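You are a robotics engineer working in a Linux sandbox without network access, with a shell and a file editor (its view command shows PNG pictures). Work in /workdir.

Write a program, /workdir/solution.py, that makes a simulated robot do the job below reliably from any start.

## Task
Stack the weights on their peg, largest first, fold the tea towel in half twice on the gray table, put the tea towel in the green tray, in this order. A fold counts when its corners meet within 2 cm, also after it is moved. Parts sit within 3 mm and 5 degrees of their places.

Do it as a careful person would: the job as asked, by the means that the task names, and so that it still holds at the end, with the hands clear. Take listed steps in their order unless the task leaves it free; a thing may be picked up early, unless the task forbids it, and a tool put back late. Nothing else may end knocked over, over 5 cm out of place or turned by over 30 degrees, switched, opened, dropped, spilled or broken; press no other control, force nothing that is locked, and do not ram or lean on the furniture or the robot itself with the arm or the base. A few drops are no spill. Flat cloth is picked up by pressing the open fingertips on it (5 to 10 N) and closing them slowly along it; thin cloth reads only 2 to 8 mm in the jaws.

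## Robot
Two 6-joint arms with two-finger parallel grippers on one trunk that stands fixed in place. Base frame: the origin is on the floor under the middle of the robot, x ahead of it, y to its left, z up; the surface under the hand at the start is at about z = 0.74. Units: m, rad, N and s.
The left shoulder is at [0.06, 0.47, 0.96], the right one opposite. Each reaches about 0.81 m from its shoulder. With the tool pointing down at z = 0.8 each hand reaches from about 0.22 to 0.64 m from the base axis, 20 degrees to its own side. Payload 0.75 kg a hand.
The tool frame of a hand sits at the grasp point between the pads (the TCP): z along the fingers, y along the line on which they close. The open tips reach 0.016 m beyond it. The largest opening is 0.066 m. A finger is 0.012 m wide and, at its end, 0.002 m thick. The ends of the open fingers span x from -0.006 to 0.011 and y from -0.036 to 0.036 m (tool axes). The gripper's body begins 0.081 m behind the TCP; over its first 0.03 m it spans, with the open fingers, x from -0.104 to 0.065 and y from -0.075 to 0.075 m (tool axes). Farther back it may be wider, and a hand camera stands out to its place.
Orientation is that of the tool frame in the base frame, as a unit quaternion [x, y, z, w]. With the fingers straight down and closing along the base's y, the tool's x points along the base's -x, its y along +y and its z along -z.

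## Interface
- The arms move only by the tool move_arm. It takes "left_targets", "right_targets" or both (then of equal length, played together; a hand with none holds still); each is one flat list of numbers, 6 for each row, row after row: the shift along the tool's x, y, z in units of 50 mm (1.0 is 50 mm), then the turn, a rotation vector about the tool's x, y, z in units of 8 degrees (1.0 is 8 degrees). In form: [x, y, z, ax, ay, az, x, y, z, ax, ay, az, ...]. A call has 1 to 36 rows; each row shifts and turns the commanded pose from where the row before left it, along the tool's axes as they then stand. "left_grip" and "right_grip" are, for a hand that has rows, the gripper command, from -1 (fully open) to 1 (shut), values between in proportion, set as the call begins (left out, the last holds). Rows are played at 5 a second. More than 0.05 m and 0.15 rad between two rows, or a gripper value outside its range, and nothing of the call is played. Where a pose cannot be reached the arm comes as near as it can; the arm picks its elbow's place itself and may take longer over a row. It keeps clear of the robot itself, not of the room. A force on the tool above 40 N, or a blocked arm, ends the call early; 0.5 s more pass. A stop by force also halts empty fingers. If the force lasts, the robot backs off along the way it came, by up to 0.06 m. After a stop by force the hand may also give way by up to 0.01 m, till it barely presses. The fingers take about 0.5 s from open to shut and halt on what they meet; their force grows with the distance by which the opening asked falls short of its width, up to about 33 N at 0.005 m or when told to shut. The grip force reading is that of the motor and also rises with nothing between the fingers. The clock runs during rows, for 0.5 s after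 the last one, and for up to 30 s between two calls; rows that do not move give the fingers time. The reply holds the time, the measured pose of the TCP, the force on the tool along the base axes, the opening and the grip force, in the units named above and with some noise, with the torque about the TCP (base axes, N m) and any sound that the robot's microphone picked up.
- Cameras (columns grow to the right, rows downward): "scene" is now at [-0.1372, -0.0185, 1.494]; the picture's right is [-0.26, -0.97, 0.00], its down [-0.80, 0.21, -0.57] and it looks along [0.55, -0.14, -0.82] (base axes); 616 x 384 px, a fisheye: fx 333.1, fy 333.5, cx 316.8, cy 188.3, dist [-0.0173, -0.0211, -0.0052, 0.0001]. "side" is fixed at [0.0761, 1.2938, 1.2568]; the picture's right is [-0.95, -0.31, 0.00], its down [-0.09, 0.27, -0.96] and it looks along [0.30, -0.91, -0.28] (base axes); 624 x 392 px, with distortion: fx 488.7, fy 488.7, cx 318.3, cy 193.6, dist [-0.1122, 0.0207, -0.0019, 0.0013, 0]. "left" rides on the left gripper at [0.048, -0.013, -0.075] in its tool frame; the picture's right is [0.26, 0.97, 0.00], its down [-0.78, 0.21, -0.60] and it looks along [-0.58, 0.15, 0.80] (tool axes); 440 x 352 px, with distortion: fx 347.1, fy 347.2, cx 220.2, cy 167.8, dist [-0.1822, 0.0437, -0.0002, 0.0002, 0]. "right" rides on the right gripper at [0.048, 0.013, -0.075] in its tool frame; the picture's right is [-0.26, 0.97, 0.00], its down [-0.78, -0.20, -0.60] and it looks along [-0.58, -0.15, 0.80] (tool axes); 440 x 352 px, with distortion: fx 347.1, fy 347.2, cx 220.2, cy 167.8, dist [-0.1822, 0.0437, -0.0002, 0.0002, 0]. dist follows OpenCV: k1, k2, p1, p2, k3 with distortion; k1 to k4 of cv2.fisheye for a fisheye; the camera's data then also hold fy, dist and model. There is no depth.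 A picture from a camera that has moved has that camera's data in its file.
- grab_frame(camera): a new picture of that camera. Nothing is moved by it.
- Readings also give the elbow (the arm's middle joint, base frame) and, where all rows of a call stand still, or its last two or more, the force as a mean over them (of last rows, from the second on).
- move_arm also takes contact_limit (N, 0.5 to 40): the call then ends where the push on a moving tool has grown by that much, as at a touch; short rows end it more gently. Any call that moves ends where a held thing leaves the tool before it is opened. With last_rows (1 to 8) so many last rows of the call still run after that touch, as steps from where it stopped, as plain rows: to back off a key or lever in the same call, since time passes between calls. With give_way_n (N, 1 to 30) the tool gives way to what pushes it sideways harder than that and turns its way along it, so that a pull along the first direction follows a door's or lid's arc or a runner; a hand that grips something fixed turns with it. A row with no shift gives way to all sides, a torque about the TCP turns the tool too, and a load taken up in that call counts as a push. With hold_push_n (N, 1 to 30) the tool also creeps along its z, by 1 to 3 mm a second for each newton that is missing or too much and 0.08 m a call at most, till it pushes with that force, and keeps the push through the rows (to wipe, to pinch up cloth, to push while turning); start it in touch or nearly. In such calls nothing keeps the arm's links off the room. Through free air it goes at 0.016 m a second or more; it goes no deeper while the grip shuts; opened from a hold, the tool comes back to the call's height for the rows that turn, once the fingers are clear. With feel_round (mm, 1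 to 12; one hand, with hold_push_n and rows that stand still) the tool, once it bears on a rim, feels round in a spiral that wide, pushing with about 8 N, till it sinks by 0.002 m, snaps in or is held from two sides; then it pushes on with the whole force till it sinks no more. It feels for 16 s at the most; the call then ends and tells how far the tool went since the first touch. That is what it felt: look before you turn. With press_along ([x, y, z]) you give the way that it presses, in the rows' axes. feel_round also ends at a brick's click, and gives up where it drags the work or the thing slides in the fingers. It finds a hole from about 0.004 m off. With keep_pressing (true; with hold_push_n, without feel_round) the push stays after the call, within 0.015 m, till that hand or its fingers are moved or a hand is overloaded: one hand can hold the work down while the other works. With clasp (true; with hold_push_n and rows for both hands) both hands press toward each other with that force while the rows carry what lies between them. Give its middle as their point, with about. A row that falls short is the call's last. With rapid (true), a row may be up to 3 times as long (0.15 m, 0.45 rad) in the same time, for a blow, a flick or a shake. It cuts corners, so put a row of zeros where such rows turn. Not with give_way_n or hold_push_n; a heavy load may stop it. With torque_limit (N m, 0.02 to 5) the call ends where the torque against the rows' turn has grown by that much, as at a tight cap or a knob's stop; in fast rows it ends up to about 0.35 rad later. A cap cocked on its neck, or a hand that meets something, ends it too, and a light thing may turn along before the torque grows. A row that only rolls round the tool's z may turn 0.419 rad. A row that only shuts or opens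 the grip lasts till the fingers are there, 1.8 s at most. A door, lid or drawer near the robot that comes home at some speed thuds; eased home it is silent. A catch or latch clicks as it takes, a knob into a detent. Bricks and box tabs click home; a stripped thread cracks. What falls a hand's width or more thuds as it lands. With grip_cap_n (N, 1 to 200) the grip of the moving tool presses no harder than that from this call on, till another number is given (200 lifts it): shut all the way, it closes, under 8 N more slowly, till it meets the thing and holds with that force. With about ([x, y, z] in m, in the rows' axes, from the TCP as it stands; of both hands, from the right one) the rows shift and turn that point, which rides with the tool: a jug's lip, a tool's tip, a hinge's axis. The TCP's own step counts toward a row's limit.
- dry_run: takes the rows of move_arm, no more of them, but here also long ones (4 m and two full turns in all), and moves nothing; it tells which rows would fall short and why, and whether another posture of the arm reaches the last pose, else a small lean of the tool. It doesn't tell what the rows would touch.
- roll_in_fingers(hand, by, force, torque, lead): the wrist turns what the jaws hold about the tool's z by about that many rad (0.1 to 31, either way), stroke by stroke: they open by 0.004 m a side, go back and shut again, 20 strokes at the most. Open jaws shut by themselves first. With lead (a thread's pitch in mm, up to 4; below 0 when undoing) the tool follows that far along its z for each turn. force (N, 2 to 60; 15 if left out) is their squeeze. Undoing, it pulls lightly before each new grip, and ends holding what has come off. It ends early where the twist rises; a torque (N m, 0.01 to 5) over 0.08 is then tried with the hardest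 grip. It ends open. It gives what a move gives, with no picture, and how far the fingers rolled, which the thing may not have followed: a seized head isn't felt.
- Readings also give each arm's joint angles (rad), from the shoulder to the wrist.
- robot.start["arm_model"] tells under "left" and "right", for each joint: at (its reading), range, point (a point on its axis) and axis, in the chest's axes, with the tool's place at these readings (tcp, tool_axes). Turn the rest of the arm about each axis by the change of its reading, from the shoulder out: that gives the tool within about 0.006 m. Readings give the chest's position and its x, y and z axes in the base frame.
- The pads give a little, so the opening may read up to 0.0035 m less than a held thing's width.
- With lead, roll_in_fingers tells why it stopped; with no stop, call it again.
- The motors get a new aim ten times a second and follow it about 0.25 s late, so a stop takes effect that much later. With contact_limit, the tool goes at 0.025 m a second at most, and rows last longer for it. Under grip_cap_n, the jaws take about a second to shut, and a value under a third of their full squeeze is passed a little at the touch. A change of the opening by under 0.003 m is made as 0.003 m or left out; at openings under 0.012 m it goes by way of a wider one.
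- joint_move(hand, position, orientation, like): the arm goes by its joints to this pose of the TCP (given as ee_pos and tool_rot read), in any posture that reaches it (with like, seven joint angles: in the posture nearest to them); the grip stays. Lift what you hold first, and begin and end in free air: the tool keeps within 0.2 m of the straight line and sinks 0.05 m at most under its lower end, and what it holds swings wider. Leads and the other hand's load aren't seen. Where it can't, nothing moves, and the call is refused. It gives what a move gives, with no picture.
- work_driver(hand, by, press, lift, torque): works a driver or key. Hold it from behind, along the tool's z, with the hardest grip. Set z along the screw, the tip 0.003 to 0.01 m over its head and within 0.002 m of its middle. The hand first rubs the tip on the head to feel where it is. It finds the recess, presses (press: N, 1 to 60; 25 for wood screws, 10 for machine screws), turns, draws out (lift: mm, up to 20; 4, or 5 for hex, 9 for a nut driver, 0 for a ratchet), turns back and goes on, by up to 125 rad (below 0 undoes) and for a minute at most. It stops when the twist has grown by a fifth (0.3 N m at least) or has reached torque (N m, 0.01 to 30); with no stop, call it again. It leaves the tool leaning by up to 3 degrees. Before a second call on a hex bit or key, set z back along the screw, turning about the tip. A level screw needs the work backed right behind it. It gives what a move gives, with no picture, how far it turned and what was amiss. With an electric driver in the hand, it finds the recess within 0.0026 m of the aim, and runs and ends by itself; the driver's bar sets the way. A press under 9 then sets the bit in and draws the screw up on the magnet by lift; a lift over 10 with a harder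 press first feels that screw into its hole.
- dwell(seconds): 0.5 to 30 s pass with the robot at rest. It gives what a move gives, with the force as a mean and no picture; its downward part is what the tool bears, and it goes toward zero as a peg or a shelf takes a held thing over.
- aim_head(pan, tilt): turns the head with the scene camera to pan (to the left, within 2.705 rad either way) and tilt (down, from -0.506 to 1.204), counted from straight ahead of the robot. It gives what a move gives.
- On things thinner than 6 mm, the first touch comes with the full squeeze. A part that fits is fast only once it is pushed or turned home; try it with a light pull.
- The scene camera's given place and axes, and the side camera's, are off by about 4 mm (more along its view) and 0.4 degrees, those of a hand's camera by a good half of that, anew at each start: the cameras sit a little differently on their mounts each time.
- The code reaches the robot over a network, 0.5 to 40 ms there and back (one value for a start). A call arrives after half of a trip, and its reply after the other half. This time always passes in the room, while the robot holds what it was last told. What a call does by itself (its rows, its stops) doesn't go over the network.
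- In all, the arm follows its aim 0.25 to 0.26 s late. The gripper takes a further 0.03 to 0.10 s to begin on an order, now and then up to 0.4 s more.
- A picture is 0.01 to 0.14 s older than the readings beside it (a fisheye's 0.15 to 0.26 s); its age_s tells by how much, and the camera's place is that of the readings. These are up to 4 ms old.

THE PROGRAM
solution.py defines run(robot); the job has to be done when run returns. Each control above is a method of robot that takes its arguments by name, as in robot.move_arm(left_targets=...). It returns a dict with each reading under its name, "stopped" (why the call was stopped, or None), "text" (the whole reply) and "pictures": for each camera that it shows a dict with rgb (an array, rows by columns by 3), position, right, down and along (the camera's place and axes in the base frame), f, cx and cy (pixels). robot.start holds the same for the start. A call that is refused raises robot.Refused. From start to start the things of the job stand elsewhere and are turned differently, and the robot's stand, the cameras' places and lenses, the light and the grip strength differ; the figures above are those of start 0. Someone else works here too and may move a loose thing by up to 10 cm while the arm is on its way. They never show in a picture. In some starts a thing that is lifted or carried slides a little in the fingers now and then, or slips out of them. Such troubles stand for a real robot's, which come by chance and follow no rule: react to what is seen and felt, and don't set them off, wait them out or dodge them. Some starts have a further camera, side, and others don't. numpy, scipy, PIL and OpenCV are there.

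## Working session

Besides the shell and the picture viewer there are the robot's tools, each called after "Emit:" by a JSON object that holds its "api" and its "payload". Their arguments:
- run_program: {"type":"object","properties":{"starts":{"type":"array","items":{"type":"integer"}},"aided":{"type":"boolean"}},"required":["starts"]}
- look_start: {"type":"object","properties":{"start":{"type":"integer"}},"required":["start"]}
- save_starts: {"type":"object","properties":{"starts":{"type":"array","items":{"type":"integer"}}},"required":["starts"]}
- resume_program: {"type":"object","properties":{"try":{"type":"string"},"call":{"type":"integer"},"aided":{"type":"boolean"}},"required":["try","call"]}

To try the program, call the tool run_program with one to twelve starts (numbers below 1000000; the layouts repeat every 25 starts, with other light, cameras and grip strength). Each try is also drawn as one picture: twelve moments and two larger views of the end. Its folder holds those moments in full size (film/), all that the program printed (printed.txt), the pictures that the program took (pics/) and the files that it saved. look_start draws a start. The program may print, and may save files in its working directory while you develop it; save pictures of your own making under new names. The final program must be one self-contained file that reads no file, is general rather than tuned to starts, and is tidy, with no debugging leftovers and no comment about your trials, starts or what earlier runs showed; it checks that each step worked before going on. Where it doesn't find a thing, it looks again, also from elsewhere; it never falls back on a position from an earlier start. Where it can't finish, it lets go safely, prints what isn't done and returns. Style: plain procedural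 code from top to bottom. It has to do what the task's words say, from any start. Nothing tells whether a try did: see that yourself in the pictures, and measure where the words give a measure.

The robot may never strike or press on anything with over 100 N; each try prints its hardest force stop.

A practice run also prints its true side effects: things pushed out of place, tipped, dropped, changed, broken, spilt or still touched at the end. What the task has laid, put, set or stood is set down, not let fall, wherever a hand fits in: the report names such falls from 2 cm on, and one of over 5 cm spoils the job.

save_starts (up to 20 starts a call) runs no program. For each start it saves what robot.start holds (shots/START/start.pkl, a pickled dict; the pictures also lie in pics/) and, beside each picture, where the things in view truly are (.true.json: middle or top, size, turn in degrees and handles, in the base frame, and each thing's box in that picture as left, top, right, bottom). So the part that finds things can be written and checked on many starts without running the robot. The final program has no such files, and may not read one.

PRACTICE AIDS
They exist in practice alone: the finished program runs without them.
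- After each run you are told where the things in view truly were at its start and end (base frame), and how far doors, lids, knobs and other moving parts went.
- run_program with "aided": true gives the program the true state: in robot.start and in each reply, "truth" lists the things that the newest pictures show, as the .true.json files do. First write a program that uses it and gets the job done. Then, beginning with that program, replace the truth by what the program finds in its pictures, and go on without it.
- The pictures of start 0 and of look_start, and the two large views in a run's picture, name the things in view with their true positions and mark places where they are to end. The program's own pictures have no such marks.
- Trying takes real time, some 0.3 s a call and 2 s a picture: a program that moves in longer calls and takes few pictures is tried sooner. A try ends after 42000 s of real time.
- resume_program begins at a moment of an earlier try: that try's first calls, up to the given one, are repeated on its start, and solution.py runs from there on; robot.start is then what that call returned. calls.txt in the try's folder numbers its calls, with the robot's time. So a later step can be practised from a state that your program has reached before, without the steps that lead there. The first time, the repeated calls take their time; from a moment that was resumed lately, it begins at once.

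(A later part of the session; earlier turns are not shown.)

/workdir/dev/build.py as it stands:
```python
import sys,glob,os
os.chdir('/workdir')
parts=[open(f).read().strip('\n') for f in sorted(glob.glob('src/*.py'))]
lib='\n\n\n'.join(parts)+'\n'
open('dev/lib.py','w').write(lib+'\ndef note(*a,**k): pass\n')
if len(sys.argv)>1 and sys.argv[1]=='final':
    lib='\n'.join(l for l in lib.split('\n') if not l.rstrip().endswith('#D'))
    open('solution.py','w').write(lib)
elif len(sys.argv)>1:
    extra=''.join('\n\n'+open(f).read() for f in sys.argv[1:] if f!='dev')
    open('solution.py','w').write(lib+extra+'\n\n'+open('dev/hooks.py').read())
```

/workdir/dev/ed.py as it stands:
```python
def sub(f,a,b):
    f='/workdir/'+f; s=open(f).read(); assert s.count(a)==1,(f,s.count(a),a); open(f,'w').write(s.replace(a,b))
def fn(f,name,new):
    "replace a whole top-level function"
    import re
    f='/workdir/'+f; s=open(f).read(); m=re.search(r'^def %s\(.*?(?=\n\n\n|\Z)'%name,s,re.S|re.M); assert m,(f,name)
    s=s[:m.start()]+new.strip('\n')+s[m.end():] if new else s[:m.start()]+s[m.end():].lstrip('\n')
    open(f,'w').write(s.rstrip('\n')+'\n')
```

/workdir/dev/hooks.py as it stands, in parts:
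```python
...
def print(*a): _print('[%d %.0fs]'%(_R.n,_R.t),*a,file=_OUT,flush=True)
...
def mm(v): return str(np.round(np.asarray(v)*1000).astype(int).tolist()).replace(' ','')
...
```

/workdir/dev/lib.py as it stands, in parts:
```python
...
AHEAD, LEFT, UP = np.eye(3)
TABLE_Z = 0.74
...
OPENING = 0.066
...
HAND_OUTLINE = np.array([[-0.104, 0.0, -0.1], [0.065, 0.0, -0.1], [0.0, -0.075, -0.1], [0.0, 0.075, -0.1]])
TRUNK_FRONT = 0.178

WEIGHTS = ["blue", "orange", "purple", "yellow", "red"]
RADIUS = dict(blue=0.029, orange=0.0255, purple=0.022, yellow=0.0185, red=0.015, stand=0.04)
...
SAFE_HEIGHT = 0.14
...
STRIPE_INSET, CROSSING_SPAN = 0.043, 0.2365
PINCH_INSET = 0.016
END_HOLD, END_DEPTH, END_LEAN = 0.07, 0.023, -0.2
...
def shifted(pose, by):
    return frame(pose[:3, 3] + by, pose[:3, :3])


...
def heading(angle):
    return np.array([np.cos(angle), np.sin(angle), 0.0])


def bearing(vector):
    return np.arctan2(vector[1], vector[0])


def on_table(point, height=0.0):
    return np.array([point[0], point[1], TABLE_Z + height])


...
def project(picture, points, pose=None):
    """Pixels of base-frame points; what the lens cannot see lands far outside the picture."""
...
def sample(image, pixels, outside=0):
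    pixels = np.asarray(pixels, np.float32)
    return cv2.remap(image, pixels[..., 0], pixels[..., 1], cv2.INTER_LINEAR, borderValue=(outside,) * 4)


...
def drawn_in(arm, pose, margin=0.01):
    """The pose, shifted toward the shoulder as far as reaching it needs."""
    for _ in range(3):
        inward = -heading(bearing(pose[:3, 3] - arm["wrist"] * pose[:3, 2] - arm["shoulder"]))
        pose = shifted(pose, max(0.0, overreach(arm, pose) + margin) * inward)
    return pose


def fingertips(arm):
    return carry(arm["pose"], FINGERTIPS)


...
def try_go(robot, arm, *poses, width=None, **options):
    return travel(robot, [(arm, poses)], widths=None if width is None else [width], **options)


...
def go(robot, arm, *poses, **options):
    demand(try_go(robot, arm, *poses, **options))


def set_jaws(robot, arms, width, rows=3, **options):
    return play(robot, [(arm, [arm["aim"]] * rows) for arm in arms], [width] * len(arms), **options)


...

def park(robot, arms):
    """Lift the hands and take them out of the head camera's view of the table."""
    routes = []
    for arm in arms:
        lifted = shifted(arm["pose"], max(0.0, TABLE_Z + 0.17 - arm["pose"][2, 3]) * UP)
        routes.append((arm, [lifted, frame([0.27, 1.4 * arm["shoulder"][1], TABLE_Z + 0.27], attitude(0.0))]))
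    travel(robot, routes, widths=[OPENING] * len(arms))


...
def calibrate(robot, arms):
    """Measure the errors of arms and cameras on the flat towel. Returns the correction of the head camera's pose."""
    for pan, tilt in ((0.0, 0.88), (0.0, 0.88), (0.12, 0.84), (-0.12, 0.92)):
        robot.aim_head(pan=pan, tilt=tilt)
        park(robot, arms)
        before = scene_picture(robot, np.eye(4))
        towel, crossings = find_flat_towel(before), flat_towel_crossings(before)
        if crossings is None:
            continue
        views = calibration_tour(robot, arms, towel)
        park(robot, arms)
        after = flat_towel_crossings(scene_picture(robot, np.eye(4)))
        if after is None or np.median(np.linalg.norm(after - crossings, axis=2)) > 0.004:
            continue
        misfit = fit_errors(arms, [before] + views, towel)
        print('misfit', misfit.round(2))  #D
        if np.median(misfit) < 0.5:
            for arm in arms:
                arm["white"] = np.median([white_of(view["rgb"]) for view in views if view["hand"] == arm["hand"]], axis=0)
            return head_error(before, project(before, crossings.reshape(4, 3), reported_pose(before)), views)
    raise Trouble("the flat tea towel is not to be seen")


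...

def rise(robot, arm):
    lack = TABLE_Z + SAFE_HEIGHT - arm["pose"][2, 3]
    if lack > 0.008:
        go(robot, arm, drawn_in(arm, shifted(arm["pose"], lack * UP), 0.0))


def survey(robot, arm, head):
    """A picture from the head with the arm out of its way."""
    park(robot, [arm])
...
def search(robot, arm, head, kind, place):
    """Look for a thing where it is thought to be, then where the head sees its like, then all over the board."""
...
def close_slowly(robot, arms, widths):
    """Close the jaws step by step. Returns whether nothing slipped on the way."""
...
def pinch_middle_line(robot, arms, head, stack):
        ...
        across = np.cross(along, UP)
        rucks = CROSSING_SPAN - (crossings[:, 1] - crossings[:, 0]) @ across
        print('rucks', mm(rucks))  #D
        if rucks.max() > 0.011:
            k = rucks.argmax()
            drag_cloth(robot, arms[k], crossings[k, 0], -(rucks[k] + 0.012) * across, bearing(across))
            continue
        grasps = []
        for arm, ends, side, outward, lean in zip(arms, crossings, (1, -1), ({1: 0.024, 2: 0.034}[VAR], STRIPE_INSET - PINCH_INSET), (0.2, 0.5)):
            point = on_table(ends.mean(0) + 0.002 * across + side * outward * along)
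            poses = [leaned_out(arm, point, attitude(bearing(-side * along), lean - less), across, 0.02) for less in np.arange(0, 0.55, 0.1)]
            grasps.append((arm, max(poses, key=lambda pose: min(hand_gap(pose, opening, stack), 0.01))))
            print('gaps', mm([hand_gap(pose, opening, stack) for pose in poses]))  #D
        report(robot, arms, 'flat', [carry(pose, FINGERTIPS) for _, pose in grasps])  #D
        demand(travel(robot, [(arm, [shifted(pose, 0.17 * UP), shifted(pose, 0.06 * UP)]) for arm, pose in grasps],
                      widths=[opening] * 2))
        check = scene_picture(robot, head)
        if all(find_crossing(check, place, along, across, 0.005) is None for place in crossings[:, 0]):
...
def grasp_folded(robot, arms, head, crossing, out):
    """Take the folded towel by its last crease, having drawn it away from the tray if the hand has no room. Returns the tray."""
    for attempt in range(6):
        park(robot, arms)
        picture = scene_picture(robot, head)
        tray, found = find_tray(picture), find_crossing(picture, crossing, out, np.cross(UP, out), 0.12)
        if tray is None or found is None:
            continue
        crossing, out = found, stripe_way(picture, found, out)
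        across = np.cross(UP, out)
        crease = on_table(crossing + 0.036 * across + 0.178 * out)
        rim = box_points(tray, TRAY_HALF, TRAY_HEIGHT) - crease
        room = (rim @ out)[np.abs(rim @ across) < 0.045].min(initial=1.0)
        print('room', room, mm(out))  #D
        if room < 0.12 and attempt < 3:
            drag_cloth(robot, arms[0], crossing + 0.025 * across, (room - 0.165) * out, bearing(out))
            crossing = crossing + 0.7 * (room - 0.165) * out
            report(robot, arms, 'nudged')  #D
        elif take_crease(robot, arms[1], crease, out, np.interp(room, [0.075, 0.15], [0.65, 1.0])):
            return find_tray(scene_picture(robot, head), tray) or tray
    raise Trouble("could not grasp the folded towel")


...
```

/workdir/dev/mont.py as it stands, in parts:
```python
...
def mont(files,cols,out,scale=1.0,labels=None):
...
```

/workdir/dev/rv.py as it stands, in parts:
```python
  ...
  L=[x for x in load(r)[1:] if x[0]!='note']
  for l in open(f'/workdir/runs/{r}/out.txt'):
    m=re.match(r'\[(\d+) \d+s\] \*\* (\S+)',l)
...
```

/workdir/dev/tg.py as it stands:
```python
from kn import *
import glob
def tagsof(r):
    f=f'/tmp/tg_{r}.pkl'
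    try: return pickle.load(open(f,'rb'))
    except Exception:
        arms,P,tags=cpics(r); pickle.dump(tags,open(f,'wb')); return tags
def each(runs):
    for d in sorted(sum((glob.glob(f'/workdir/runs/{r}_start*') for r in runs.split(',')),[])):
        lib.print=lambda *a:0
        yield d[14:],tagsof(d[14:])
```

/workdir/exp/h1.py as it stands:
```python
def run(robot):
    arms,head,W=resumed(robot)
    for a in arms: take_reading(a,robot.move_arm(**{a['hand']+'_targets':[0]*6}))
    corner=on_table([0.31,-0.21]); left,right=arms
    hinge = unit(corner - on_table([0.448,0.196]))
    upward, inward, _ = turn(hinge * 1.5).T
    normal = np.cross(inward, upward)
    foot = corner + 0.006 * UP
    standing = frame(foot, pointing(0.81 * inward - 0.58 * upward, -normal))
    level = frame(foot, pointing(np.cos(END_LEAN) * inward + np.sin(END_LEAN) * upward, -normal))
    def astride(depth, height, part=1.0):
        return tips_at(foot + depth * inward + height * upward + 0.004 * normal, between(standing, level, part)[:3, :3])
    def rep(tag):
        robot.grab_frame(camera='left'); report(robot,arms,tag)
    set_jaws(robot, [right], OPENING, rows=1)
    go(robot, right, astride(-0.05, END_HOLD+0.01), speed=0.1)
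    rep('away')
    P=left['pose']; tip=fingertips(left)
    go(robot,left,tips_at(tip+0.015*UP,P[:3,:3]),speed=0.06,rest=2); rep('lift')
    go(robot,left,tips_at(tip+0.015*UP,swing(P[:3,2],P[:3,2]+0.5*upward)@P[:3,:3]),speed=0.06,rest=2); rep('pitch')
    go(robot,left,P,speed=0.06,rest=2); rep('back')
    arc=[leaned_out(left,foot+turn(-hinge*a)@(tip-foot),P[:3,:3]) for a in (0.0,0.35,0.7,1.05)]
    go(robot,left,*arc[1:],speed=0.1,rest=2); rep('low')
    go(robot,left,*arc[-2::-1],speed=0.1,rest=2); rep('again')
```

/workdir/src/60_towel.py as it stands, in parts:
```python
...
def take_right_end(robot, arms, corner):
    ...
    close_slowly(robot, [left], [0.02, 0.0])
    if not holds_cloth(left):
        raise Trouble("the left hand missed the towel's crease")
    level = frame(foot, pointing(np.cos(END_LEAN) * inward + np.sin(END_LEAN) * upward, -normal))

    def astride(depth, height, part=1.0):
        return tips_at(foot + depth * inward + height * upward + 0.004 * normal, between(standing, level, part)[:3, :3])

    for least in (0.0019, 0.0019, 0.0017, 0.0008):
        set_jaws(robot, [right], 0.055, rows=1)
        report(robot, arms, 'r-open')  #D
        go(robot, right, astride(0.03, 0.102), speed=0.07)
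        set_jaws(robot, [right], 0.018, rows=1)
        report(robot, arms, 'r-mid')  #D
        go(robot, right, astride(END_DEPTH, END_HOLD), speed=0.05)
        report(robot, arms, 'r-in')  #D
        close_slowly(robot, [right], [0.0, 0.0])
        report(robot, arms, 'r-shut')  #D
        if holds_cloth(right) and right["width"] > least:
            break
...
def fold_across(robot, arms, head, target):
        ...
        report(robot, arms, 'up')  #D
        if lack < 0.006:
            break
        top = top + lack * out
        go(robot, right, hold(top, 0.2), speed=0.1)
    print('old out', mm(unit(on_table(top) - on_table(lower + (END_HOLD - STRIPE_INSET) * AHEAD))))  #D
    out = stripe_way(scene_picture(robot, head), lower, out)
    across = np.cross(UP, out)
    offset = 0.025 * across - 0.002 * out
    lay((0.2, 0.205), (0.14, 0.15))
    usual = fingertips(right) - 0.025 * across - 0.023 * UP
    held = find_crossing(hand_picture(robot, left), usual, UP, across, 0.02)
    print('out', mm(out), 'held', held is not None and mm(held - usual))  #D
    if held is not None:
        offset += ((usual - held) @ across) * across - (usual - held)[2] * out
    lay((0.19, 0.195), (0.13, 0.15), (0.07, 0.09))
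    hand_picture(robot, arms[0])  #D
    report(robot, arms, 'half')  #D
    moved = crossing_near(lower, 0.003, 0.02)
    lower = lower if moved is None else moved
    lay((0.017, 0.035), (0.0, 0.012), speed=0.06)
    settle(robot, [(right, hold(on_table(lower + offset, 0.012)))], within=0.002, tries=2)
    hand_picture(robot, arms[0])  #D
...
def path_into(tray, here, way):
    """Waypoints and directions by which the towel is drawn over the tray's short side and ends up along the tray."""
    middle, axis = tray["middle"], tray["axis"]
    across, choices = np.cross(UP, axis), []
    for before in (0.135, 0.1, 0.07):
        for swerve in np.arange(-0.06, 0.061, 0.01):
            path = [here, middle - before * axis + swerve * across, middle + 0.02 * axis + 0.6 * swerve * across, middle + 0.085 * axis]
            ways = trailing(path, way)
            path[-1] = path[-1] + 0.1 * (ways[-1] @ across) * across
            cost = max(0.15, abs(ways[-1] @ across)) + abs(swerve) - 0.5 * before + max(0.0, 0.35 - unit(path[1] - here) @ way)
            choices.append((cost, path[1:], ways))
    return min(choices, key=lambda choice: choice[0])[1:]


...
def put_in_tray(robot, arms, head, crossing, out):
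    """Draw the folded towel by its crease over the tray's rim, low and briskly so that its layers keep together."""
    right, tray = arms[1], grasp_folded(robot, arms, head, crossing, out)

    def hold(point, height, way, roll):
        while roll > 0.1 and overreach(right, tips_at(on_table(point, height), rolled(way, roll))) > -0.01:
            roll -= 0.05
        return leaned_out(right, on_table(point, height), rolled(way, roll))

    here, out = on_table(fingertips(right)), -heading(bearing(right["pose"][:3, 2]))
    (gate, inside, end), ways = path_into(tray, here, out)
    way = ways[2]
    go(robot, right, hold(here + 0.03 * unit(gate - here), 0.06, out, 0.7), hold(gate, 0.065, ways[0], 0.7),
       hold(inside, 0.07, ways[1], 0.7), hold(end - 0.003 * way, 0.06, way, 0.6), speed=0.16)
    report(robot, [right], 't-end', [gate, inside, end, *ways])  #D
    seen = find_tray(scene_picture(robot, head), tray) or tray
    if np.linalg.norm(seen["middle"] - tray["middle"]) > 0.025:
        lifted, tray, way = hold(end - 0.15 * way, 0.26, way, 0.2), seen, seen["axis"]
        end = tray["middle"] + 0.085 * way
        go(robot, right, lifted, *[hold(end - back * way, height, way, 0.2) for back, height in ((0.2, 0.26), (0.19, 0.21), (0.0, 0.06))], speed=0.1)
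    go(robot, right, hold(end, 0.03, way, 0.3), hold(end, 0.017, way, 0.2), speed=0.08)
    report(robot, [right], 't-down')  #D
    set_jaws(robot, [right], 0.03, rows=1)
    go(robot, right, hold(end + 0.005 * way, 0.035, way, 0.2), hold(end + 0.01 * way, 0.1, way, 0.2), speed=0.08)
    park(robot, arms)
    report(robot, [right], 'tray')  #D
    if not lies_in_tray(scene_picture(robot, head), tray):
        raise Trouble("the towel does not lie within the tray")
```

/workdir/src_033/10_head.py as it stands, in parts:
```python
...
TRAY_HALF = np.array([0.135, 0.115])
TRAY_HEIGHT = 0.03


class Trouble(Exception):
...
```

```bash
cd /workdir; python3 - <<'E'
s=open('exp/h1.py').read()
s=s[:s.index("    set_jaws(robot, [right], OPENING, rows=1)")]+'''    for depth in (0.05,0.062):
        set_jaws(robot, [right], OPENING, rows=1)
        go(robot, right, astride(-0.03, END_HOLD), astride(-0.03, 0.16, 0.5), astride(0.03, 0.16, 0.5), speed=0.15)
        go(robot, right, astride(depth, 0.125, 0.7), astride(depth, 0.102), speed=0.07)
        rep('r-open')
        set_jaws(robot, [right], 0.018, rows=1)
        rep('r-mid')
        go(robot, right, astride(END_DEPTH+.004, END_HOLD), speed=0.05)
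        close_slowly(robot, [right], [0.0, 0.0])
        rep('r-shut')
        if right['width']>0.0019: break
'''
open('exp/h3.py','w').write(s)
E
python3 dev/build.py exp/res.py exp/h3.py
```

```text
(no output)
```

Emit:
{"api": "resume_program", "payload": {"try": "031_start37", "call": 317, "aided": true}}

```text
start 37: the program ran to its end; ended at 424 s after 18 calls; force stops 0; side effects: tea towel is still touched; picture: runs/036_start37/film.png
truly, at the start (base frame, m): peg stand middle [0.652, 0.342, 0.793], turned 28.0 degrees; blue pattern weight middle [0.345, 0.386, 0.756], turned -30.0 degrees; orange pattern weight middle [0.475, 0.317, 0.756], turned -153.0 degrees; purple pattern weight middle [0.536, 0.41, 0.756], turned -98.0 degrees; yellow pattern weight middle [0.332, 0.3, 0.755], turned -79.0 degrees; red pattern weight middle [0.411, 0.282, 0.752], turned 14.0 degrees; tea towel middle [0.521, 0.047, 0.741], its own corners [[0.359, 0.277, 0.741], [0.362, -0.166, 0.741], [0.677, -0.175, 0.742], [0.675, 0.268, 0.741]], 100% lying open; gray table top [0.682, -0.13, 0.74], turned 90.0 degrees; linen tray top [0.616, -0.373, 0.744], turned -103.0 degrees; weights board middle [0.483, 0.393, 0.744], turned 92.0 degrees
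truly, at the end (base frame, m): peg stand middle [0.612, 0.343, 0.795], turned 29.0 degrees; blue pattern weight middle [0.612, 0.343, 0.768], turned 25.0 degrees; orange pattern weight middle [0.612, 0.343, 0.782], turned -146.0 degrees; purple pattern weight middle [0.611, 0.342, 0.796], turned -94.0 degrees; yellow pattern weight middle [0.611, 0.344, 0.81], turned 62.0 degrees; red pattern weight middle [0.611, 0.343, 0.824], turned 74.0 degrees; tea towel middle [0.367, 0.009, 0.768], its own corners [[0.323, 0.234, 0.741], [0.308, -0.204, 0.756], [0.332, -0.214, 0.744], [0.322, 0.221, 0.741]], 35% lying open; gray table top [0.682, -0.13, 0.74], turned 90.0 degrees; linen tray top [0.616, -0.373, 0.744], turned -103.0 degrees; green tray middle [0.616, -0.373, 0.755], turned -103.0 degrees
```

```bash
cd /workdir/dev && cut -c1-200 ../runs/036_start37/out.txt;  python3 rv.py 036_start37 'r-.*' scene,right 6 0.6 .35 R
```

```text
[0 0s] VAR 1
[8 414s] ** r-open pairs [[2,13,0],[-61,26,25]] e [16,424,-13] spread 443 at [322,228] 0.882 0.36 [2.0, 65.6] 
[12 416s] ** r-mid pairs [[1,13,0],[-59,21,26]] e [15,423,-13] spread 440 at [322,228] 0.881 0.35 [2.0, 18.0] 
[18 424s] ** r-shut pairs [[1,13,0],[-24,10,12]] e [3,436,-9] spread 448 at [322,228] 0.885 0.35 [2.0, 2.8] 
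[18 424s] real 238 s, cpu 1 s
6
```

```bash
cd /workdir/dev; cat > /tmp/e4.py <<'E'
from ed import *
T='src/60_towel.py'
sub(T,'for least in (0.0019, 0.0019, 0.0017, 0.0008):','for depth, least in ((0.034, 0.0019), (0.047, 0.0019), (0.057, 0.0018), (0.047, 0.0017)):')
sub(T,'go(robot, right, astride(0.03, 0.102), speed=0.07)','go(robot, right, astride(depth - 0.003, 0.122, 0.6), astride(depth, 0.102), speed=0.07)')
E
PYTHONPATH=. python3 /tmp/e4.py; cat > t_e.py <<'E'
from tg import *
import re
R=[]
for r,T in each(sys.argv[1]):
    if 'fold2' not in T: continue
    txt=open(f'/workdir/runs/{r}/out.txt').read(); m=re.search(r'out (\S+) held (\S+)\n',txt)
    C=T['fold2']['C']; e=(C[0]+C[3]-C[1]-C[2])[:2]*500
    if np.linalg.norm(C[:,None]-C,axis=2).max()>.03: continue
    if m[2]=='False': print(r,'no held',e); continue
    h=eval(m[2]); o=eval(m[1]); up=re.search(r'crossing (\S+) \[(.*?)\] \[(.*?)\]',txt[txt.find('** fold2'):])
    d=T['down']; dn=eval(re.search(r'\*\* down .* (\S+)\n',txt)[1])[0]
    hf=(T['half']['C'][1:3].mean(0)-fingertips(T['half']['arms'][1]))*1000
    R.append([int(r[:3]),int(r.split('start')[1]),*e,h[0],h[2],o[0],*[float(x) for x in up[3].split()][:2],*dn,hf[1]])
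R=np.array(R); print('run s ex ey hx hz outx ux uy dnx dny dnz wing'); print(R.round().astype(int))
for k in np.unique(R[:,0]): R[R[:,0]==k,2:]-=R[R[:,0]==k,2:].mean(0)
print('sd',R[:,2:].std(0).round(1)); print(np.corrcoef(R[:,2:].T)[:2].round(2))
A=R[:,[4,5]]; c=np.linalg.lstsq(A,R[:,2:4],rcond=None)[0]; print(c.round(2),(R[:,2:4]-A@c).std(0))
E
python3 t_e.py 030,031,033
```

```text
run s ex ey hx hz outx ux uy dnx dny dnz wing
[[ 30  27  -7 -11  -7  -2  70   6  12   2   0  10 -41]
 [ 30  32   6  -8   1 -11  65  -4  13   1   0  11   1]
 [ 30  33  -7  -2  -4  -1  20   6   5   1   1  11  -5]
 [ 30  34  -2  -1  -3  -2  50   2  -3   0   3  13  27]
 [ 30  38   2  -6   0  -9  70  -2  11   1   1  11   3]
 [ 30  40  -4  -6  -3   1  10   4   9   0   1  11  11]
 [ 30  43  -2  -2  -2  -7  15   0   8  -3   2  11  12]
 [ 30  44   3   3   3  -5  55  -2 -15   1   1  10   2]
 [ 30  45  -5  -4  -2  -5  60   4   9   0   1  10   6]
 [ 30  46   1  -1  -4  -8  35  -4  -3   1   2  13  -4]
 [ 31  25  -6  -8  -4  -5  95   0  12   2   2  13  -2]
 [ 31  30  -7  -8  -2  -5  85   3  13   2   1  12   1]
 [ 31  31  -7  -4  -3   1  80   8   7   1   1  11   0]
 [ 31  35  -1  -2  -1   0  80   0  10   1   1  11 -10]
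 [ 31  39  -2   0   3  -3 110  -1   3   1   2  12  -2]
 [ 31  47  -8  -6  -3  -1 100   4   8   1   2  11   1]
 [ 31  59   0   1  -3  -3  75  -2  11   0   2  11   2]
 [ 31  65  -4  -8  -5   0  10   4  12   0   0  10 -31]
 [ 31  74 -10  -4  -2  -3  95   5   8   2   2  12  -2]
 [ 33  41  -7   0  -5  10  85   5   1   0   1   8 -27]
 [ 33  48  -8  -4  -3   4  80   4   7  -1   2  12  30]
 [ 33  51 -10   0   0   0  60   5   1   1   1  11  14]
 [ 33  53  -7  -6  -5   6  60   3  11   0   1  12 -43]
 [ 33  55  -5  -2   1   6 110   3   6   1   2  10   4]
 [ 33  57  -5   1   0  10  75  -3   4   0   1  10 -42]
 [ 33  58 -11  -5  -2   9  55   6   3  -2   2   9   9]
 [ 33  61  -4   4  -2   4  30   4   1   0   0  11   3]
 [ 33  62  -6  -2  -2   6  85   2   1  -2   0   9 -42]
 [ 33  63  -1   1  -2   3 100  -1   1   0   0  10 -38]
 [ 33  70 -13  -7  -7   6 100   8   8   0   2  10 -18]
 [ 33  99 -10  -6  -4   5  95   8   6   1   1  10 -31]]
sd [ 3.4  3.3  2.4  2.9 23.7  3.3  5.5  1.   0.8  1.  18.8]
[[ 1.    0.49  0.53 -0.35  0.08 -0.84 -0.22 -0.08 -0.25  0.03 -0.08]
 [ 0.49  1.    0.53 -0.02 -0.12 -0.45 -0.73 -0.16  0.11  0.04  0.22]]
[[ 0.67  0.82]
 [-0.23  0.2 ]] [2.8096 2.7374]
```

```bash
cd /workdir/dev && cat > t_tray.py <<'E'
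# top views of the packet in the tray, in the tray's true frame
from tg import *
import re
ims=[];lb=[]
for r,T in each(sys.argv[1]):
    if 'tray' not in T: continue
    t=T['tray']; p=t['scene']; tr=p['T']['linen tray']; c=np.array(tr.get('centre',tr.get('top'))); ax=heading(np.radians(tr.get('yaw',tr.get('turn',0)))); ac=np.cross(UP,ax)
    g=on_table(c,.01)+np.arange(-.17,.17,.001)[None,:,None]*ax+np.arange(.15,-.15,-.001)[:,None,None]*ac
    im=sample(bgr(p),project(p,g)); ims.append((np.clip(im/np.percentile(im,98),0,1)**1.5*245).astype(np.uint8)); lb.append(r)
    print(r,mm((t['C'].mean(0)-c)@np.c_[ax,ac]),mm((np.array(t['T']['centre'])-c)@np.c_[ax,ac]),t['T']['top_z'],'tip',mm((fingertips(T['t-down']['arms'][1])-c)@np.c_[ax,ac]),'len',mm(np.linalg.norm((fingertips(T['t-shut']['arms'][1])-T['t-shut']['C'].mean(0))[:2])),re.search('in tray.*',open(f'/workdir/runs/{r}/out.txt').read())[0][:30])
mont(ims,4,'/workdir/view/a.png',.8,lb)
E
python3 -c "
from tg import *
print(tagsof('033_start55')['tray']['scene']['T']['linen tray'])"; python3 t_tray.py 033
```

```text
{'name': 'linen tray', 'top': [0.599, -0.489, 0.744], 'size': [0.264, 0.224], 'yaw': -84.0}
033_start41 [-82,-85] [14,2] 0.773 tip [82,14] len 191 in tray 0.9751243781094527 0.1
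033_start48 [-70,-80] [24,5] 0.778 tip [84,4] len 189 in tray 0.892018779342723 0.06
033_start51 [-71,-91] [16,1] 0.789 tip [83,18] len 192 in tray 0.9530516431924883 0.1
033_start53 [-69,-99] [15,-1] 0.779 tip [82,8] len 189 in tray 0.9333333333333333 0.0
033_start55 [-52,-85] [36,6] 0.793 tip [87,25] len 194 in tray 0.8207547169811321 0.0
033_start57 [-75,-94] [11,3] 0.773 tip [77,26] len 195 in tray 0.9264069264069265 0.0
033_start58 [-59,-85] [26,11] 0.786 tip [90,18] len 190 in tray 0.8916666666666667 0.0
033_start61 [-91,-78] [11,1] 0.773 tip [83,7] len 193 in tray 0.995260663507109 0.13
033_start62 [-56,-99] [16,8] 0.783 tip [84,22] len 188 in tray 0.8295964125560538 0.0
033_start63 [-93,-73] [10,3] 0.772 tip [85,-7] len 190 in tray 0.9953051643192489 0.0
033_start70 [-67,-98] [17,0] 0.777 tip [86,16] len 188 in tray 0.8468468468468469 0.0
033_start99 [-62,-91] [23,4] 0.786 tip [89,17] len 189 in tray 0.8854166666666666 0.0
```

View /workdir/view/a.png

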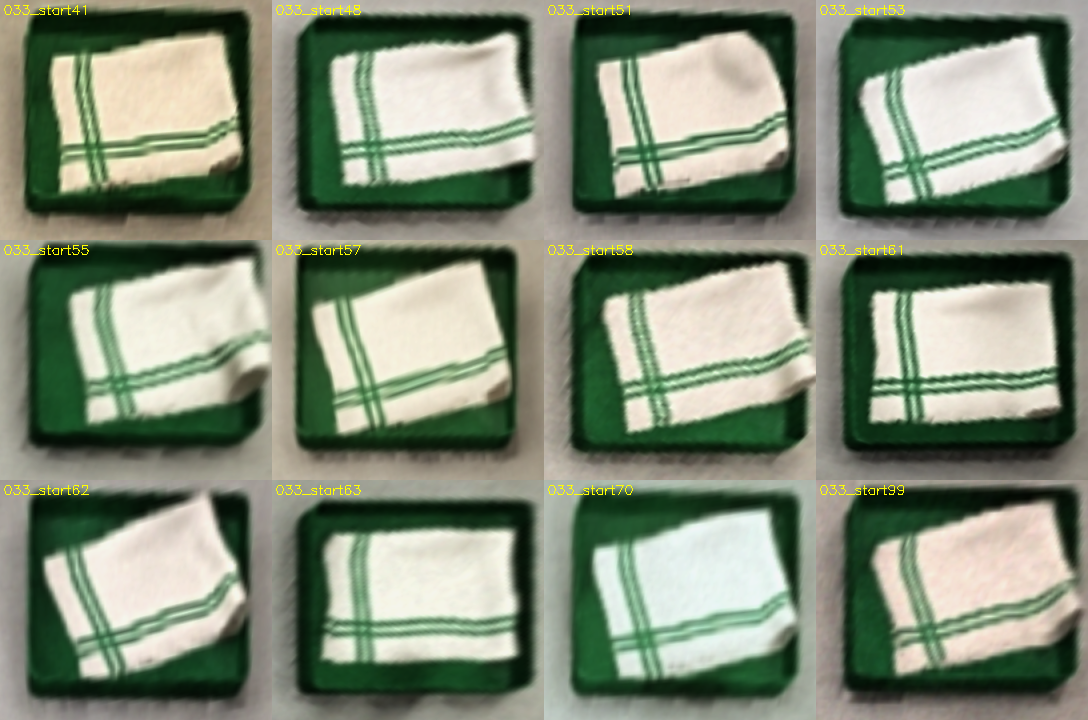

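```bash
cd /workdir/dev && cat > /tmp/e5.py <<'E'
from ed import *
T='src/60_towel.py'
sub(T,'offset = 0.025 * across - 0.002 * out','offset = 0.0275 * across + 0.0035 * out')
sub(T,'usual = fingertips(right) - 0.025 * across - 0.023 * UP','usual = fingertips(right) - 0.0275 * across - 0.017 * UP')
sub(T,'offset += ((usual - held) @ across) * across - (usual - held)[2] * out','offset += ((usual - held) @ across) * (0.5 * across + 0.6 * out) - 0.9 * (usual - held)[2] * out')
sub(T,'middle + 0.085 * axis]','middle + CREASE_PLACE * axis]')
sub(T,'end = tray["middle"] + 0.085 * way','end = tray["middle"] + CREASE_PLACE * way')
sub('src/10_head.py','TRAY_HEIGHT = 0.03\n','TRAY_HEIGHT = 0.03\nCREASE_PLACE = 0.074\n')
E
PYTHONPATH=. python3 /tmp/e5.py; cd ..; cat src/35_scene.py src/45_solids.py
```

```text
# ---------------------------------------------------------------- the table as the head camera sees it

def greenness(rgb):
    return (rgb[..., 1] - np.maximum(rgb[..., 0], 0.5 * (rgb[..., 0] + rgb[..., 2]))) / (rgb[..., 1] + 0.1)


def table_grid(low, high, cell, z=TABLE_Z + 0.002):
    x, y = np.meshgrid(np.arange(low[0], high[0], cell), np.arange(low[1], high[1], cell), indexing="ij")
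    return np.stack([x, y, np.full_like(x, z)], -1)


def disc(size):
    return cv2.getStructuringElement(cv2.MORPH_ELLIPSE, (size, size))


def opened(mask, size):
    return cv2.morphologyEx(mask.astype(np.uint8), cv2.MORPH_OPEN, disc(size)) > 0


def closed(mask, size):
    return cv2.morphologyEx(mask.astype(np.uint8), cv2.MORPH_CLOSE, disc(size)) > 0


def grown(mask, size):
    return cv2.dilate(mask.astype(np.uint8), disc(size)) > 0


def largest(mask):
    count, labels, stats, _ = cv2.connectedComponentsWithStats(mask.astype(np.uint8))
    return labels == (1 + np.argmax(stats[1:, 4]) if count > 1 else -1)


def rectangle(points):
    """Middle, unit axes and half lengths of the tightest rectangle; the long side comes first."""
    corners = cv2.boxPoints(cv2.minAreaRect((points[:, :2] * 1000).astype(np.float32))) / 1000
    corners = np.c_[corners, np.full(4, points[0, 2])]
    sides = sorted([corners[1] - corners[0], corners[2] - corners[1]], key=np.linalg.norm, reverse=True)
    return dict(middle=corners.mean(0), axes=unit(sides), half=np.linalg.norm(sides, axis=1) / 2)


def white_of(rgb):
    """The colour that the table and the towel have in a picture."""
    flat = cv2.blur(rgb.astype(np.float32), (5, 5))[::4, ::4].reshape(-1, 3)
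    tint = np.ptp(flat, axis=1) / (flat.max(1) + 1)
    pale = flat[tint <= max(0.22, np.percentile(tint, 5))]
    return np.maximum(np.median(pale[pale.min(1) >= 0.75 * np.percentile(pale.min(1), 97)], axis=0), 1)


def balanced(rgb):
    return rgb.astype(np.float32) / white_of(rgb)


def overview(picture, z=TABLE_Z + 0.002):
    grid = table_grid((0.12, -0.85), (1.0, 0.7), 0.002, z)
    return grid, sample(balanced(picture["rgb"]), project(picture, grid))


def best_box(grid, evidence, half, angles, border=0.0, allowed=True):
    """Middle and long axis of the rectangle that covers most of the evidence, and has least of it along its border; or None."""
    offsets = table_grid((-0.19, -0.19), (0.191, 0.191), 0.002, 0.0)
    best, found = 0.1, None
    for angle in np.radians(angles):
        axis = heading(angle)
        outside = np.maximum(np.abs(offsets @ axis) - half[0], np.abs(offsets @ np.cross(UP, axis)) - half[1])
        box = 2.0 * (outside < 0) - (outside < border)
        score = allowed * cv2.filter2D(evidence, -1, box / (outside < 0).sum(), borderType=cv2.BORDER_CONSTANT)
        if score.max() > best:
            best, found = score.max(), dict(middle=grid[score > score.max() - 0.003].mean(0), axis=axis)
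    print('box', round(best, 2), found and (found['middle'].round(4), np.degrees(bearing(found['axis'])).round()))  #D
    return found


def find_tray(picture, before=None):
    """The tray's footprint is green at the heights of both its foot and its rim. If it was seen before, it may be partly covered."""
    grid, foot = overview(picture, TABLE_Z)
    rim = overview(picture, TABLE_Z + TRAY_HEIGHT)[1]
    green = opened(closed(greenness(foot) > 0.15, 3) & closed(greenness(rim) > 0.15, 3), 7).astype(np.float32)
    pale = np.any([(view.min(2) > 0.35) & (greenness(view) < 0.15) for view in (foot, rim)], axis=0)
    if before is None:
        return best_box(grid, green - pale, TRAY_HALF, np.arange(-180, 0, 3))
    return best_box(grid, 5 * green - np.float32(0.3) * pale, TRAY_HALF, np.degrees(bearing(before["axis"])) + np.arange(-24, 25, 3))


def find_board(picture, near):
    grid, view = overview(picture, TABLE_Z + BOARD_HEIGHT / 2)
    warmth = (view[..., 0] - view[..., 2]) / (view[..., 0] + 0.1)
    wood = (warmth > 0.15) & (view[..., 1] > 0.72 * view[..., 0]) & (view[..., 0] > 0.5)
    pale = (np.abs(warmth) < 0.15) & (view.min(2) > 0.4)
    return best_box(grid, wood.astype(np.float32) - pale, BOARD_HALF, np.arange(-30, 31, 2), 0.01,
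                    np.linalg.norm(grid - near, axis=2) < 0.11)


def box_points(box, half, height):
    """Points all over the top of the tray or the board."""
    steps = table_grid(-half, half + 0.001, 0.005).reshape(-1, 3)
    return on_table(box["middle"], height) + steps[:, :2] @ [box["axis"], np.cross(UP, box["axis"])]


def depth_in(box, half, points):
    """How far these points lie inside the outline of the tray or the board."""
    return (half - np.abs((points - box["middle"]) @ np.c_[box["axis"], np.cross(UP, box["axis"])])).min(1)


def find_table_edge(picture):
    """How far ahead the pale table top begins, straight in front of the robot."""
    grid, view = overview(picture, TABLE_Z)
    row = np.median(view[:, np.abs(grid[0, :, 1]) < 0.12], axis=1)
    pale = (row.min(1) > 0.4) & (np.ptp(row, axis=1) < 0.25 * row.max(1))
    return grid[np.argmax(np.convolve(pale, np.ones(12), "valid") == 12), 0, 0]


def find_stripes(picture):
    """Points on the towel's green stripes."""
    grid, view = overview(picture)
    green = greenness(view)
    solid = grown(opened(closed(green > 0.15, 3), 17), 13)
    pale = cv2.blur((view.min(2) > 0.6).astype(np.float32), (21, 21)) > 0.35
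    stripes = (cv2.GaussianBlur(green, (0, 0), 1.5) > 0.07) & pale & ~solid
    return grid[stripes & largest(grown(stripes, 21))]


def find_flat_towel(picture):
    stripes = find_stripes(picture)
    towel = rectangle(stripes) if len(stripes) > 500 else None
    return towel if towel and towel["half"][1] > 0.1 else None
# ---------------------------------------------------------------- seeing the weights and their stand

def circles(*profile, count=48):
    """Points on circles round the z axis, given as (radius, height)."""
    ways = np.array([heading(angle) for angle in np.linspace(0, 2 * np.pi, count, endpoint=False)])
    return np.vstack([radius * ways + height * UP for radius, height in profile])


def parts_of(kind):
    """The convex parts whose outlines show: of a weight about its middle, of the stand about its foot."""
    rim, top = RADIUS[kind] - 0.0004, THICKNESS / 2 - 0.0004
    if kind == "stand":
        top = BASE_HEIGHT - 0.0004
        return [circles((rim, 0.0004), (rim, top)), circles((rim, top)), peg_above(top)]
    return [circles((rim, -top), (rim, top)), circles((rim, top)), circles((BORE, top))]


def peg_above(height):
    return circles((PEG_RADIUS, height), (PEG_RADIUS, PEG_TOP - 0.005), (0.0025, PEG_TOP))


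def add_colours(picture, white):
    rgb = cv2.GaussianBlur(picture["rgb"].astype(np.float32) / np.float32(white), (0, 0), 0.7)
    picture["lab"] = cv2.cvtColor(np.clip(0.7 * rgb, 0, 1), cv2.COLOR_RGB2Lab) * np.float32([0.7, 1, 1])
    picture["hue"] = cv2.cvtColor(rgb, cv2.COLOR_RGB2HSV)[..., 0]
    picture["free"] = (~finger_mask(picture)).astype(np.float32)
    picture["vivid"] = np.clip(np.ptp(rgb, axis=2) / (rgb.max(2) + 0.2) / 0.08 - 1, 0, 1) * picture["free"]
    return picture


def likeness(picture, kind):
    hue, spread = HUE[kind]
    return np.exp(-(((picture["hue"] - hue + 180) % 360 - 180) / spread) ** 2) * picture["vivid"]


def spot(picture, kind, level, low=(0.15, -0.3), high=(0.85, 0.65)):
    """Likely places, the best first, of a disc of this kind's colour and size with its middle at about this level."""
    like, radius = likeness(picture, kind), RADIUS[kind]
    grid = table_grid(low, high, 0.002, level)
    share = cv2.blur(sample(like, project(picture, grid)), (int(radius / 0.0013),) * 2)
    places = grid[share > max(0.25, np.percentile(share, 80))][:, None]
    if not len(places):
        return []
    ways = circles((1.0, 0.0), count=20)
    rim = places + 0.005 * np.sign(((places - picture["pose"][:3, 3]) * ways).sum(2))[..., None] * UP
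    inner, outer = (project(picture, rim + (radius + step) * ways) for step in (-0.004, 0.005))
    contrast = np.linalg.norm(sample(picture["lab"], inner) - sample(picture["lab"], outer), axis=2)
    scores = (sample(like, inner) * np.tanh(contrast / 16) * sample(picture["free"], outer)).mean(1)
    found = []
    while scores.max() > 0.2 and len(found) < 2:
        found.append(places[scores.argmax(), 0])
        picture.setdefault('scores', []).append(round(float(scores.max()), 2))  #D
        scores[np.linalg.norm(places[:, 0] - found[-1], axis=1) < 1.5 * radius] = 0
    return found


def outline(picture, part, pose):
    """Evenly spaced points of a convex part that lie on its outline in the picture, and the outline's normals."""
    pixels = project(picture, carry(pose, part)).astype(np.float32)
    hull = cv2.convexHull(pixels, returnPoints=False).ravel()
    hull = np.r_[hull, hull[0]]
    run = np.r_[0, np.cumsum(np.linalg.norm(np.diff(pixels[hull], axis=0), axis=1))]
    marks = np.linspace(0, run[-1], int(np.clip(run[-1] / 3, 12, 150)), endpoint=False)
    points = np.stack([np.interp(marks, run, column) for column in part[hull].T], 1)
    along = unit(np.gradient(project(picture, carry(pose, points)), axis=0))
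    return points, along[:, ::-1] * [1, -1]


def edges_near(picture, pixels, normals, window):
    """How far along each normal the nearest clear edge lies, and whether there is one."""
    steps = np.arange(-window - 1, window + 1.1, 0.5)
    lines, aside = pixels[:, None] + steps[:, None] * normals[:, None], (normals[:, ::-1] * [1, -1])[:, None]
    shades = sum(sample(picture["lab"], lines + k * aside) for k in (-1, 0, 1)) / 3
    slope = np.linalg.norm(shades[:, 2:] - shades[:, :-2], axis=2)
    before, here, after, steps = slope[:, :-2], slope[:, 1:-1], slope[:, 2:], steps[2:-2]
    free = sample(picture["free"], lines) > 0.99
    peaks = (here > before) & (here >= after) & free[:, :-4] & free[:, 4:]
    merit = peaks * np.sqrt(here) * np.exp(-0.5 * (steps / window) ** 2)
    best = np.arange(len(pixels)), merit.argmax(1)
    bend = np.minimum(before[best] - 2 * here[best] + after[best], -1e-6)
    return steps[best[1]] + 0.25 * (before[best] - after[best]) / bend, peaks[best] & (here[best] > 1.0)


def fit_solid(pictures, parts, pose, slack, windows):
    """Fit a round thing's outlines to the pictures' edges. `slack` is the doubt in its place and in its tilt about two axes.

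    All pictures but the last may be off by a pixel or so. Returns the pose and, for each part, the share of its
    visible outline that lies on an edge."""
    slack = np.r_[slack, np.ones(2 * len(pictures) - 2), 0.01, 0.01]
    start, change = pose, np.zeros(len(slack))

    def posed(change):
        return start @ frame(change[:3], turn([*change[3:5], 0.0]))

    for window in windows:
        rows, offsets, shares = [], [], np.zeros((len(parts), 2))
        for picture, own in zip(pictures, np.eye(len(slack))[5:].reshape(len(pictures), 2, -1)):
            for part, share in zip(parts, shares):
                points, normals = outline(picture, part, pose)
                pixels = project(picture, carry(pose, points))
                offset, found = edges_near(picture, pixels + own @ change, normals, window)
                moved = [project(picture, carry(posed(change[:5] + step), points)) for step in 1e-5 * np.eye(5)]
                rows.append(np.c_[((moved - pixels) * normals).sum(2).T / 1e-5, normals @ own[:, 5:]][found])
                offsets.append(offset[found])
                visible = sample(picture["free"], pixels[None]).sum()
                share += (np.abs(offset[found]) < 0.6 * window).sum(), max(visible, 0.4 * len(pixels))
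        rows, offsets, step = np.vstack(rows), np.concatenate(offsets), 0 * change
        for scale in (window, window / 2, window / 3, window / 4):
            weighted = rows.T * 0.1 / (scale ** 2 + (offsets - rows @ step) ** 2)
            step = np.linalg.solve(weighted @ rows + np.diag(1 / slack ** 2), weighted @ offsets - change / slack ** 2)
        change = change + step
        pose = posed(change)
    return pose, shares[:, 0] / shares[:, 1]


def best_fit(pictures, parts, guesses, slack, windows=(10, 7, 5, 3, 2, 2)):
    """The best of the fits that begin at these poses, or None if even that misses much of the outlines."""
    pose, shares = max((fit_solid(pictures, parts, guess, slack, windows) for guess in guesses), key=lambda fit: fit[1].sum())
    print('fit', shares.round(2), (gap(pose, guesses[0])[:3] * 1000).round(1), np.degrees(pose[:2, 2]).round(1))  #D
    pictures[-1]['shares'] = shares  #D
    return pose if min(shares[0], shares.mean()) > 0.55 else None


def tilted(pose, most):
    """The pose, and copies of it tilted to all sides."""
    tilts = np.vstack([np.zeros(3), circles((most / 2, 0.0), count=5), circles((most, 0.0), count=9)])
    return [pose @ frame(np.zeros(3), turn(tilt)) for tilt in tilts]


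def fit_disc(pictures, kind, place):
    """Pose of a weight or of the bare stand that was spotted at a place in the last picture, or None."""
    parts = parts_of(kind)
    return best_fit(pictures, parts, tilted(frame(place - parts[0].mean(0)), 0.007 / RADIUS[kind]), [0.01, 0.01, 0.005, 0.3, 0.3])
```

```bash
cd /workdir/dev && cat > /tmp/e6.py <<'E'
from ed import *
T='src/60_towel.py'
sub(T,'({1: 0.024, 2: 0.034}[VAR], STRIPE_INSET - PINCH_INSET), (0.2, 0.5)):','(PINCH_INSET - 0.003, PINCH_INSET), (0.2, 0.5)):')
sub(T,'for arm, ends, side, outward, lean in zip','for arm, ends, side, inset, lean in zip')
sub(T,'side * outward * along','side * (STRIPE_INSET - inset) * along')
sub(T,'''        if crossings is None:
            continue
''','''        if crossings is None:
            look_aside(robot, picture)
            continue
''')
sub(T,'''        if tray is None or found is None:
            continue
''','''        if tray is None or found is None:
            look_aside(robot, picture)
            continue
''')
sub('src/30_motion.py','''def park(robot, arms):''','''def look_aside(robot, picture):
    """Turn the head a little from where it was for this picture, to see the table anew."""
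    pan = bearing(picture["along"])
    robot.aim_head(pan=float(pan - 0.2 if pan > -0.3 else 0.2), tilt=HEAD_TILT)


def park(robot, arms):''')
sub('src/10_head.py','TRUNK_FRONT = 0.178\n','TRUNK_FRONT = 0.178\nHEAD_TILT = 0.88\n')
sub('src/40_calib.py','''    for pan, tilt in ((0.0, 0.88), (0.0, 0.88), (0.12, 0.84), (-0.12, 0.92)):
        robot.aim_head(pan=pan, tilt=tilt)''','''    for pan, nod in ((0.0, 0.0), (0.0, 0.0), (0.12, -0.04), (-0.12, 0.04)):
        robot.aim_head(pan=pan, tilt=HEAD_TILT + nod)''')
fn('src/50_weights.py','rise','''
def rise(robot, arm):
    """Lift the hand clear of the peg, going on if a slipping weight stops it once."""
    lack = TABLE_Z + SAFE_HEIGHT - arm["pose"][2, 3]
    clear = drawn_in(arm, shifted(arm["pose"], lack * UP), 0.0)
    if lack > 0.008 and try_go(robot, arm, clear):
        go(robot, arm, clear)
''')
E
PYTHONPATH=. python3 /tmp/e6.py && cd .. && python3 dev/build.py dev && python3 -m pyflakes dev/lib.py 2>/dev/null | head; (cd dev; python3 t_fk2.py 033_start61 | tail -12)
```

```text
   flat 1 4
   pinch 8 14
   hang 10 20
   fold1 11 24
   nudged 22 49
   t-ready 37 67
   t-in 38 72
   t-shut 42 76
   t-end 43 80
   t-down 45 88
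   tray 48 93
the towel does not lie within the tray
```

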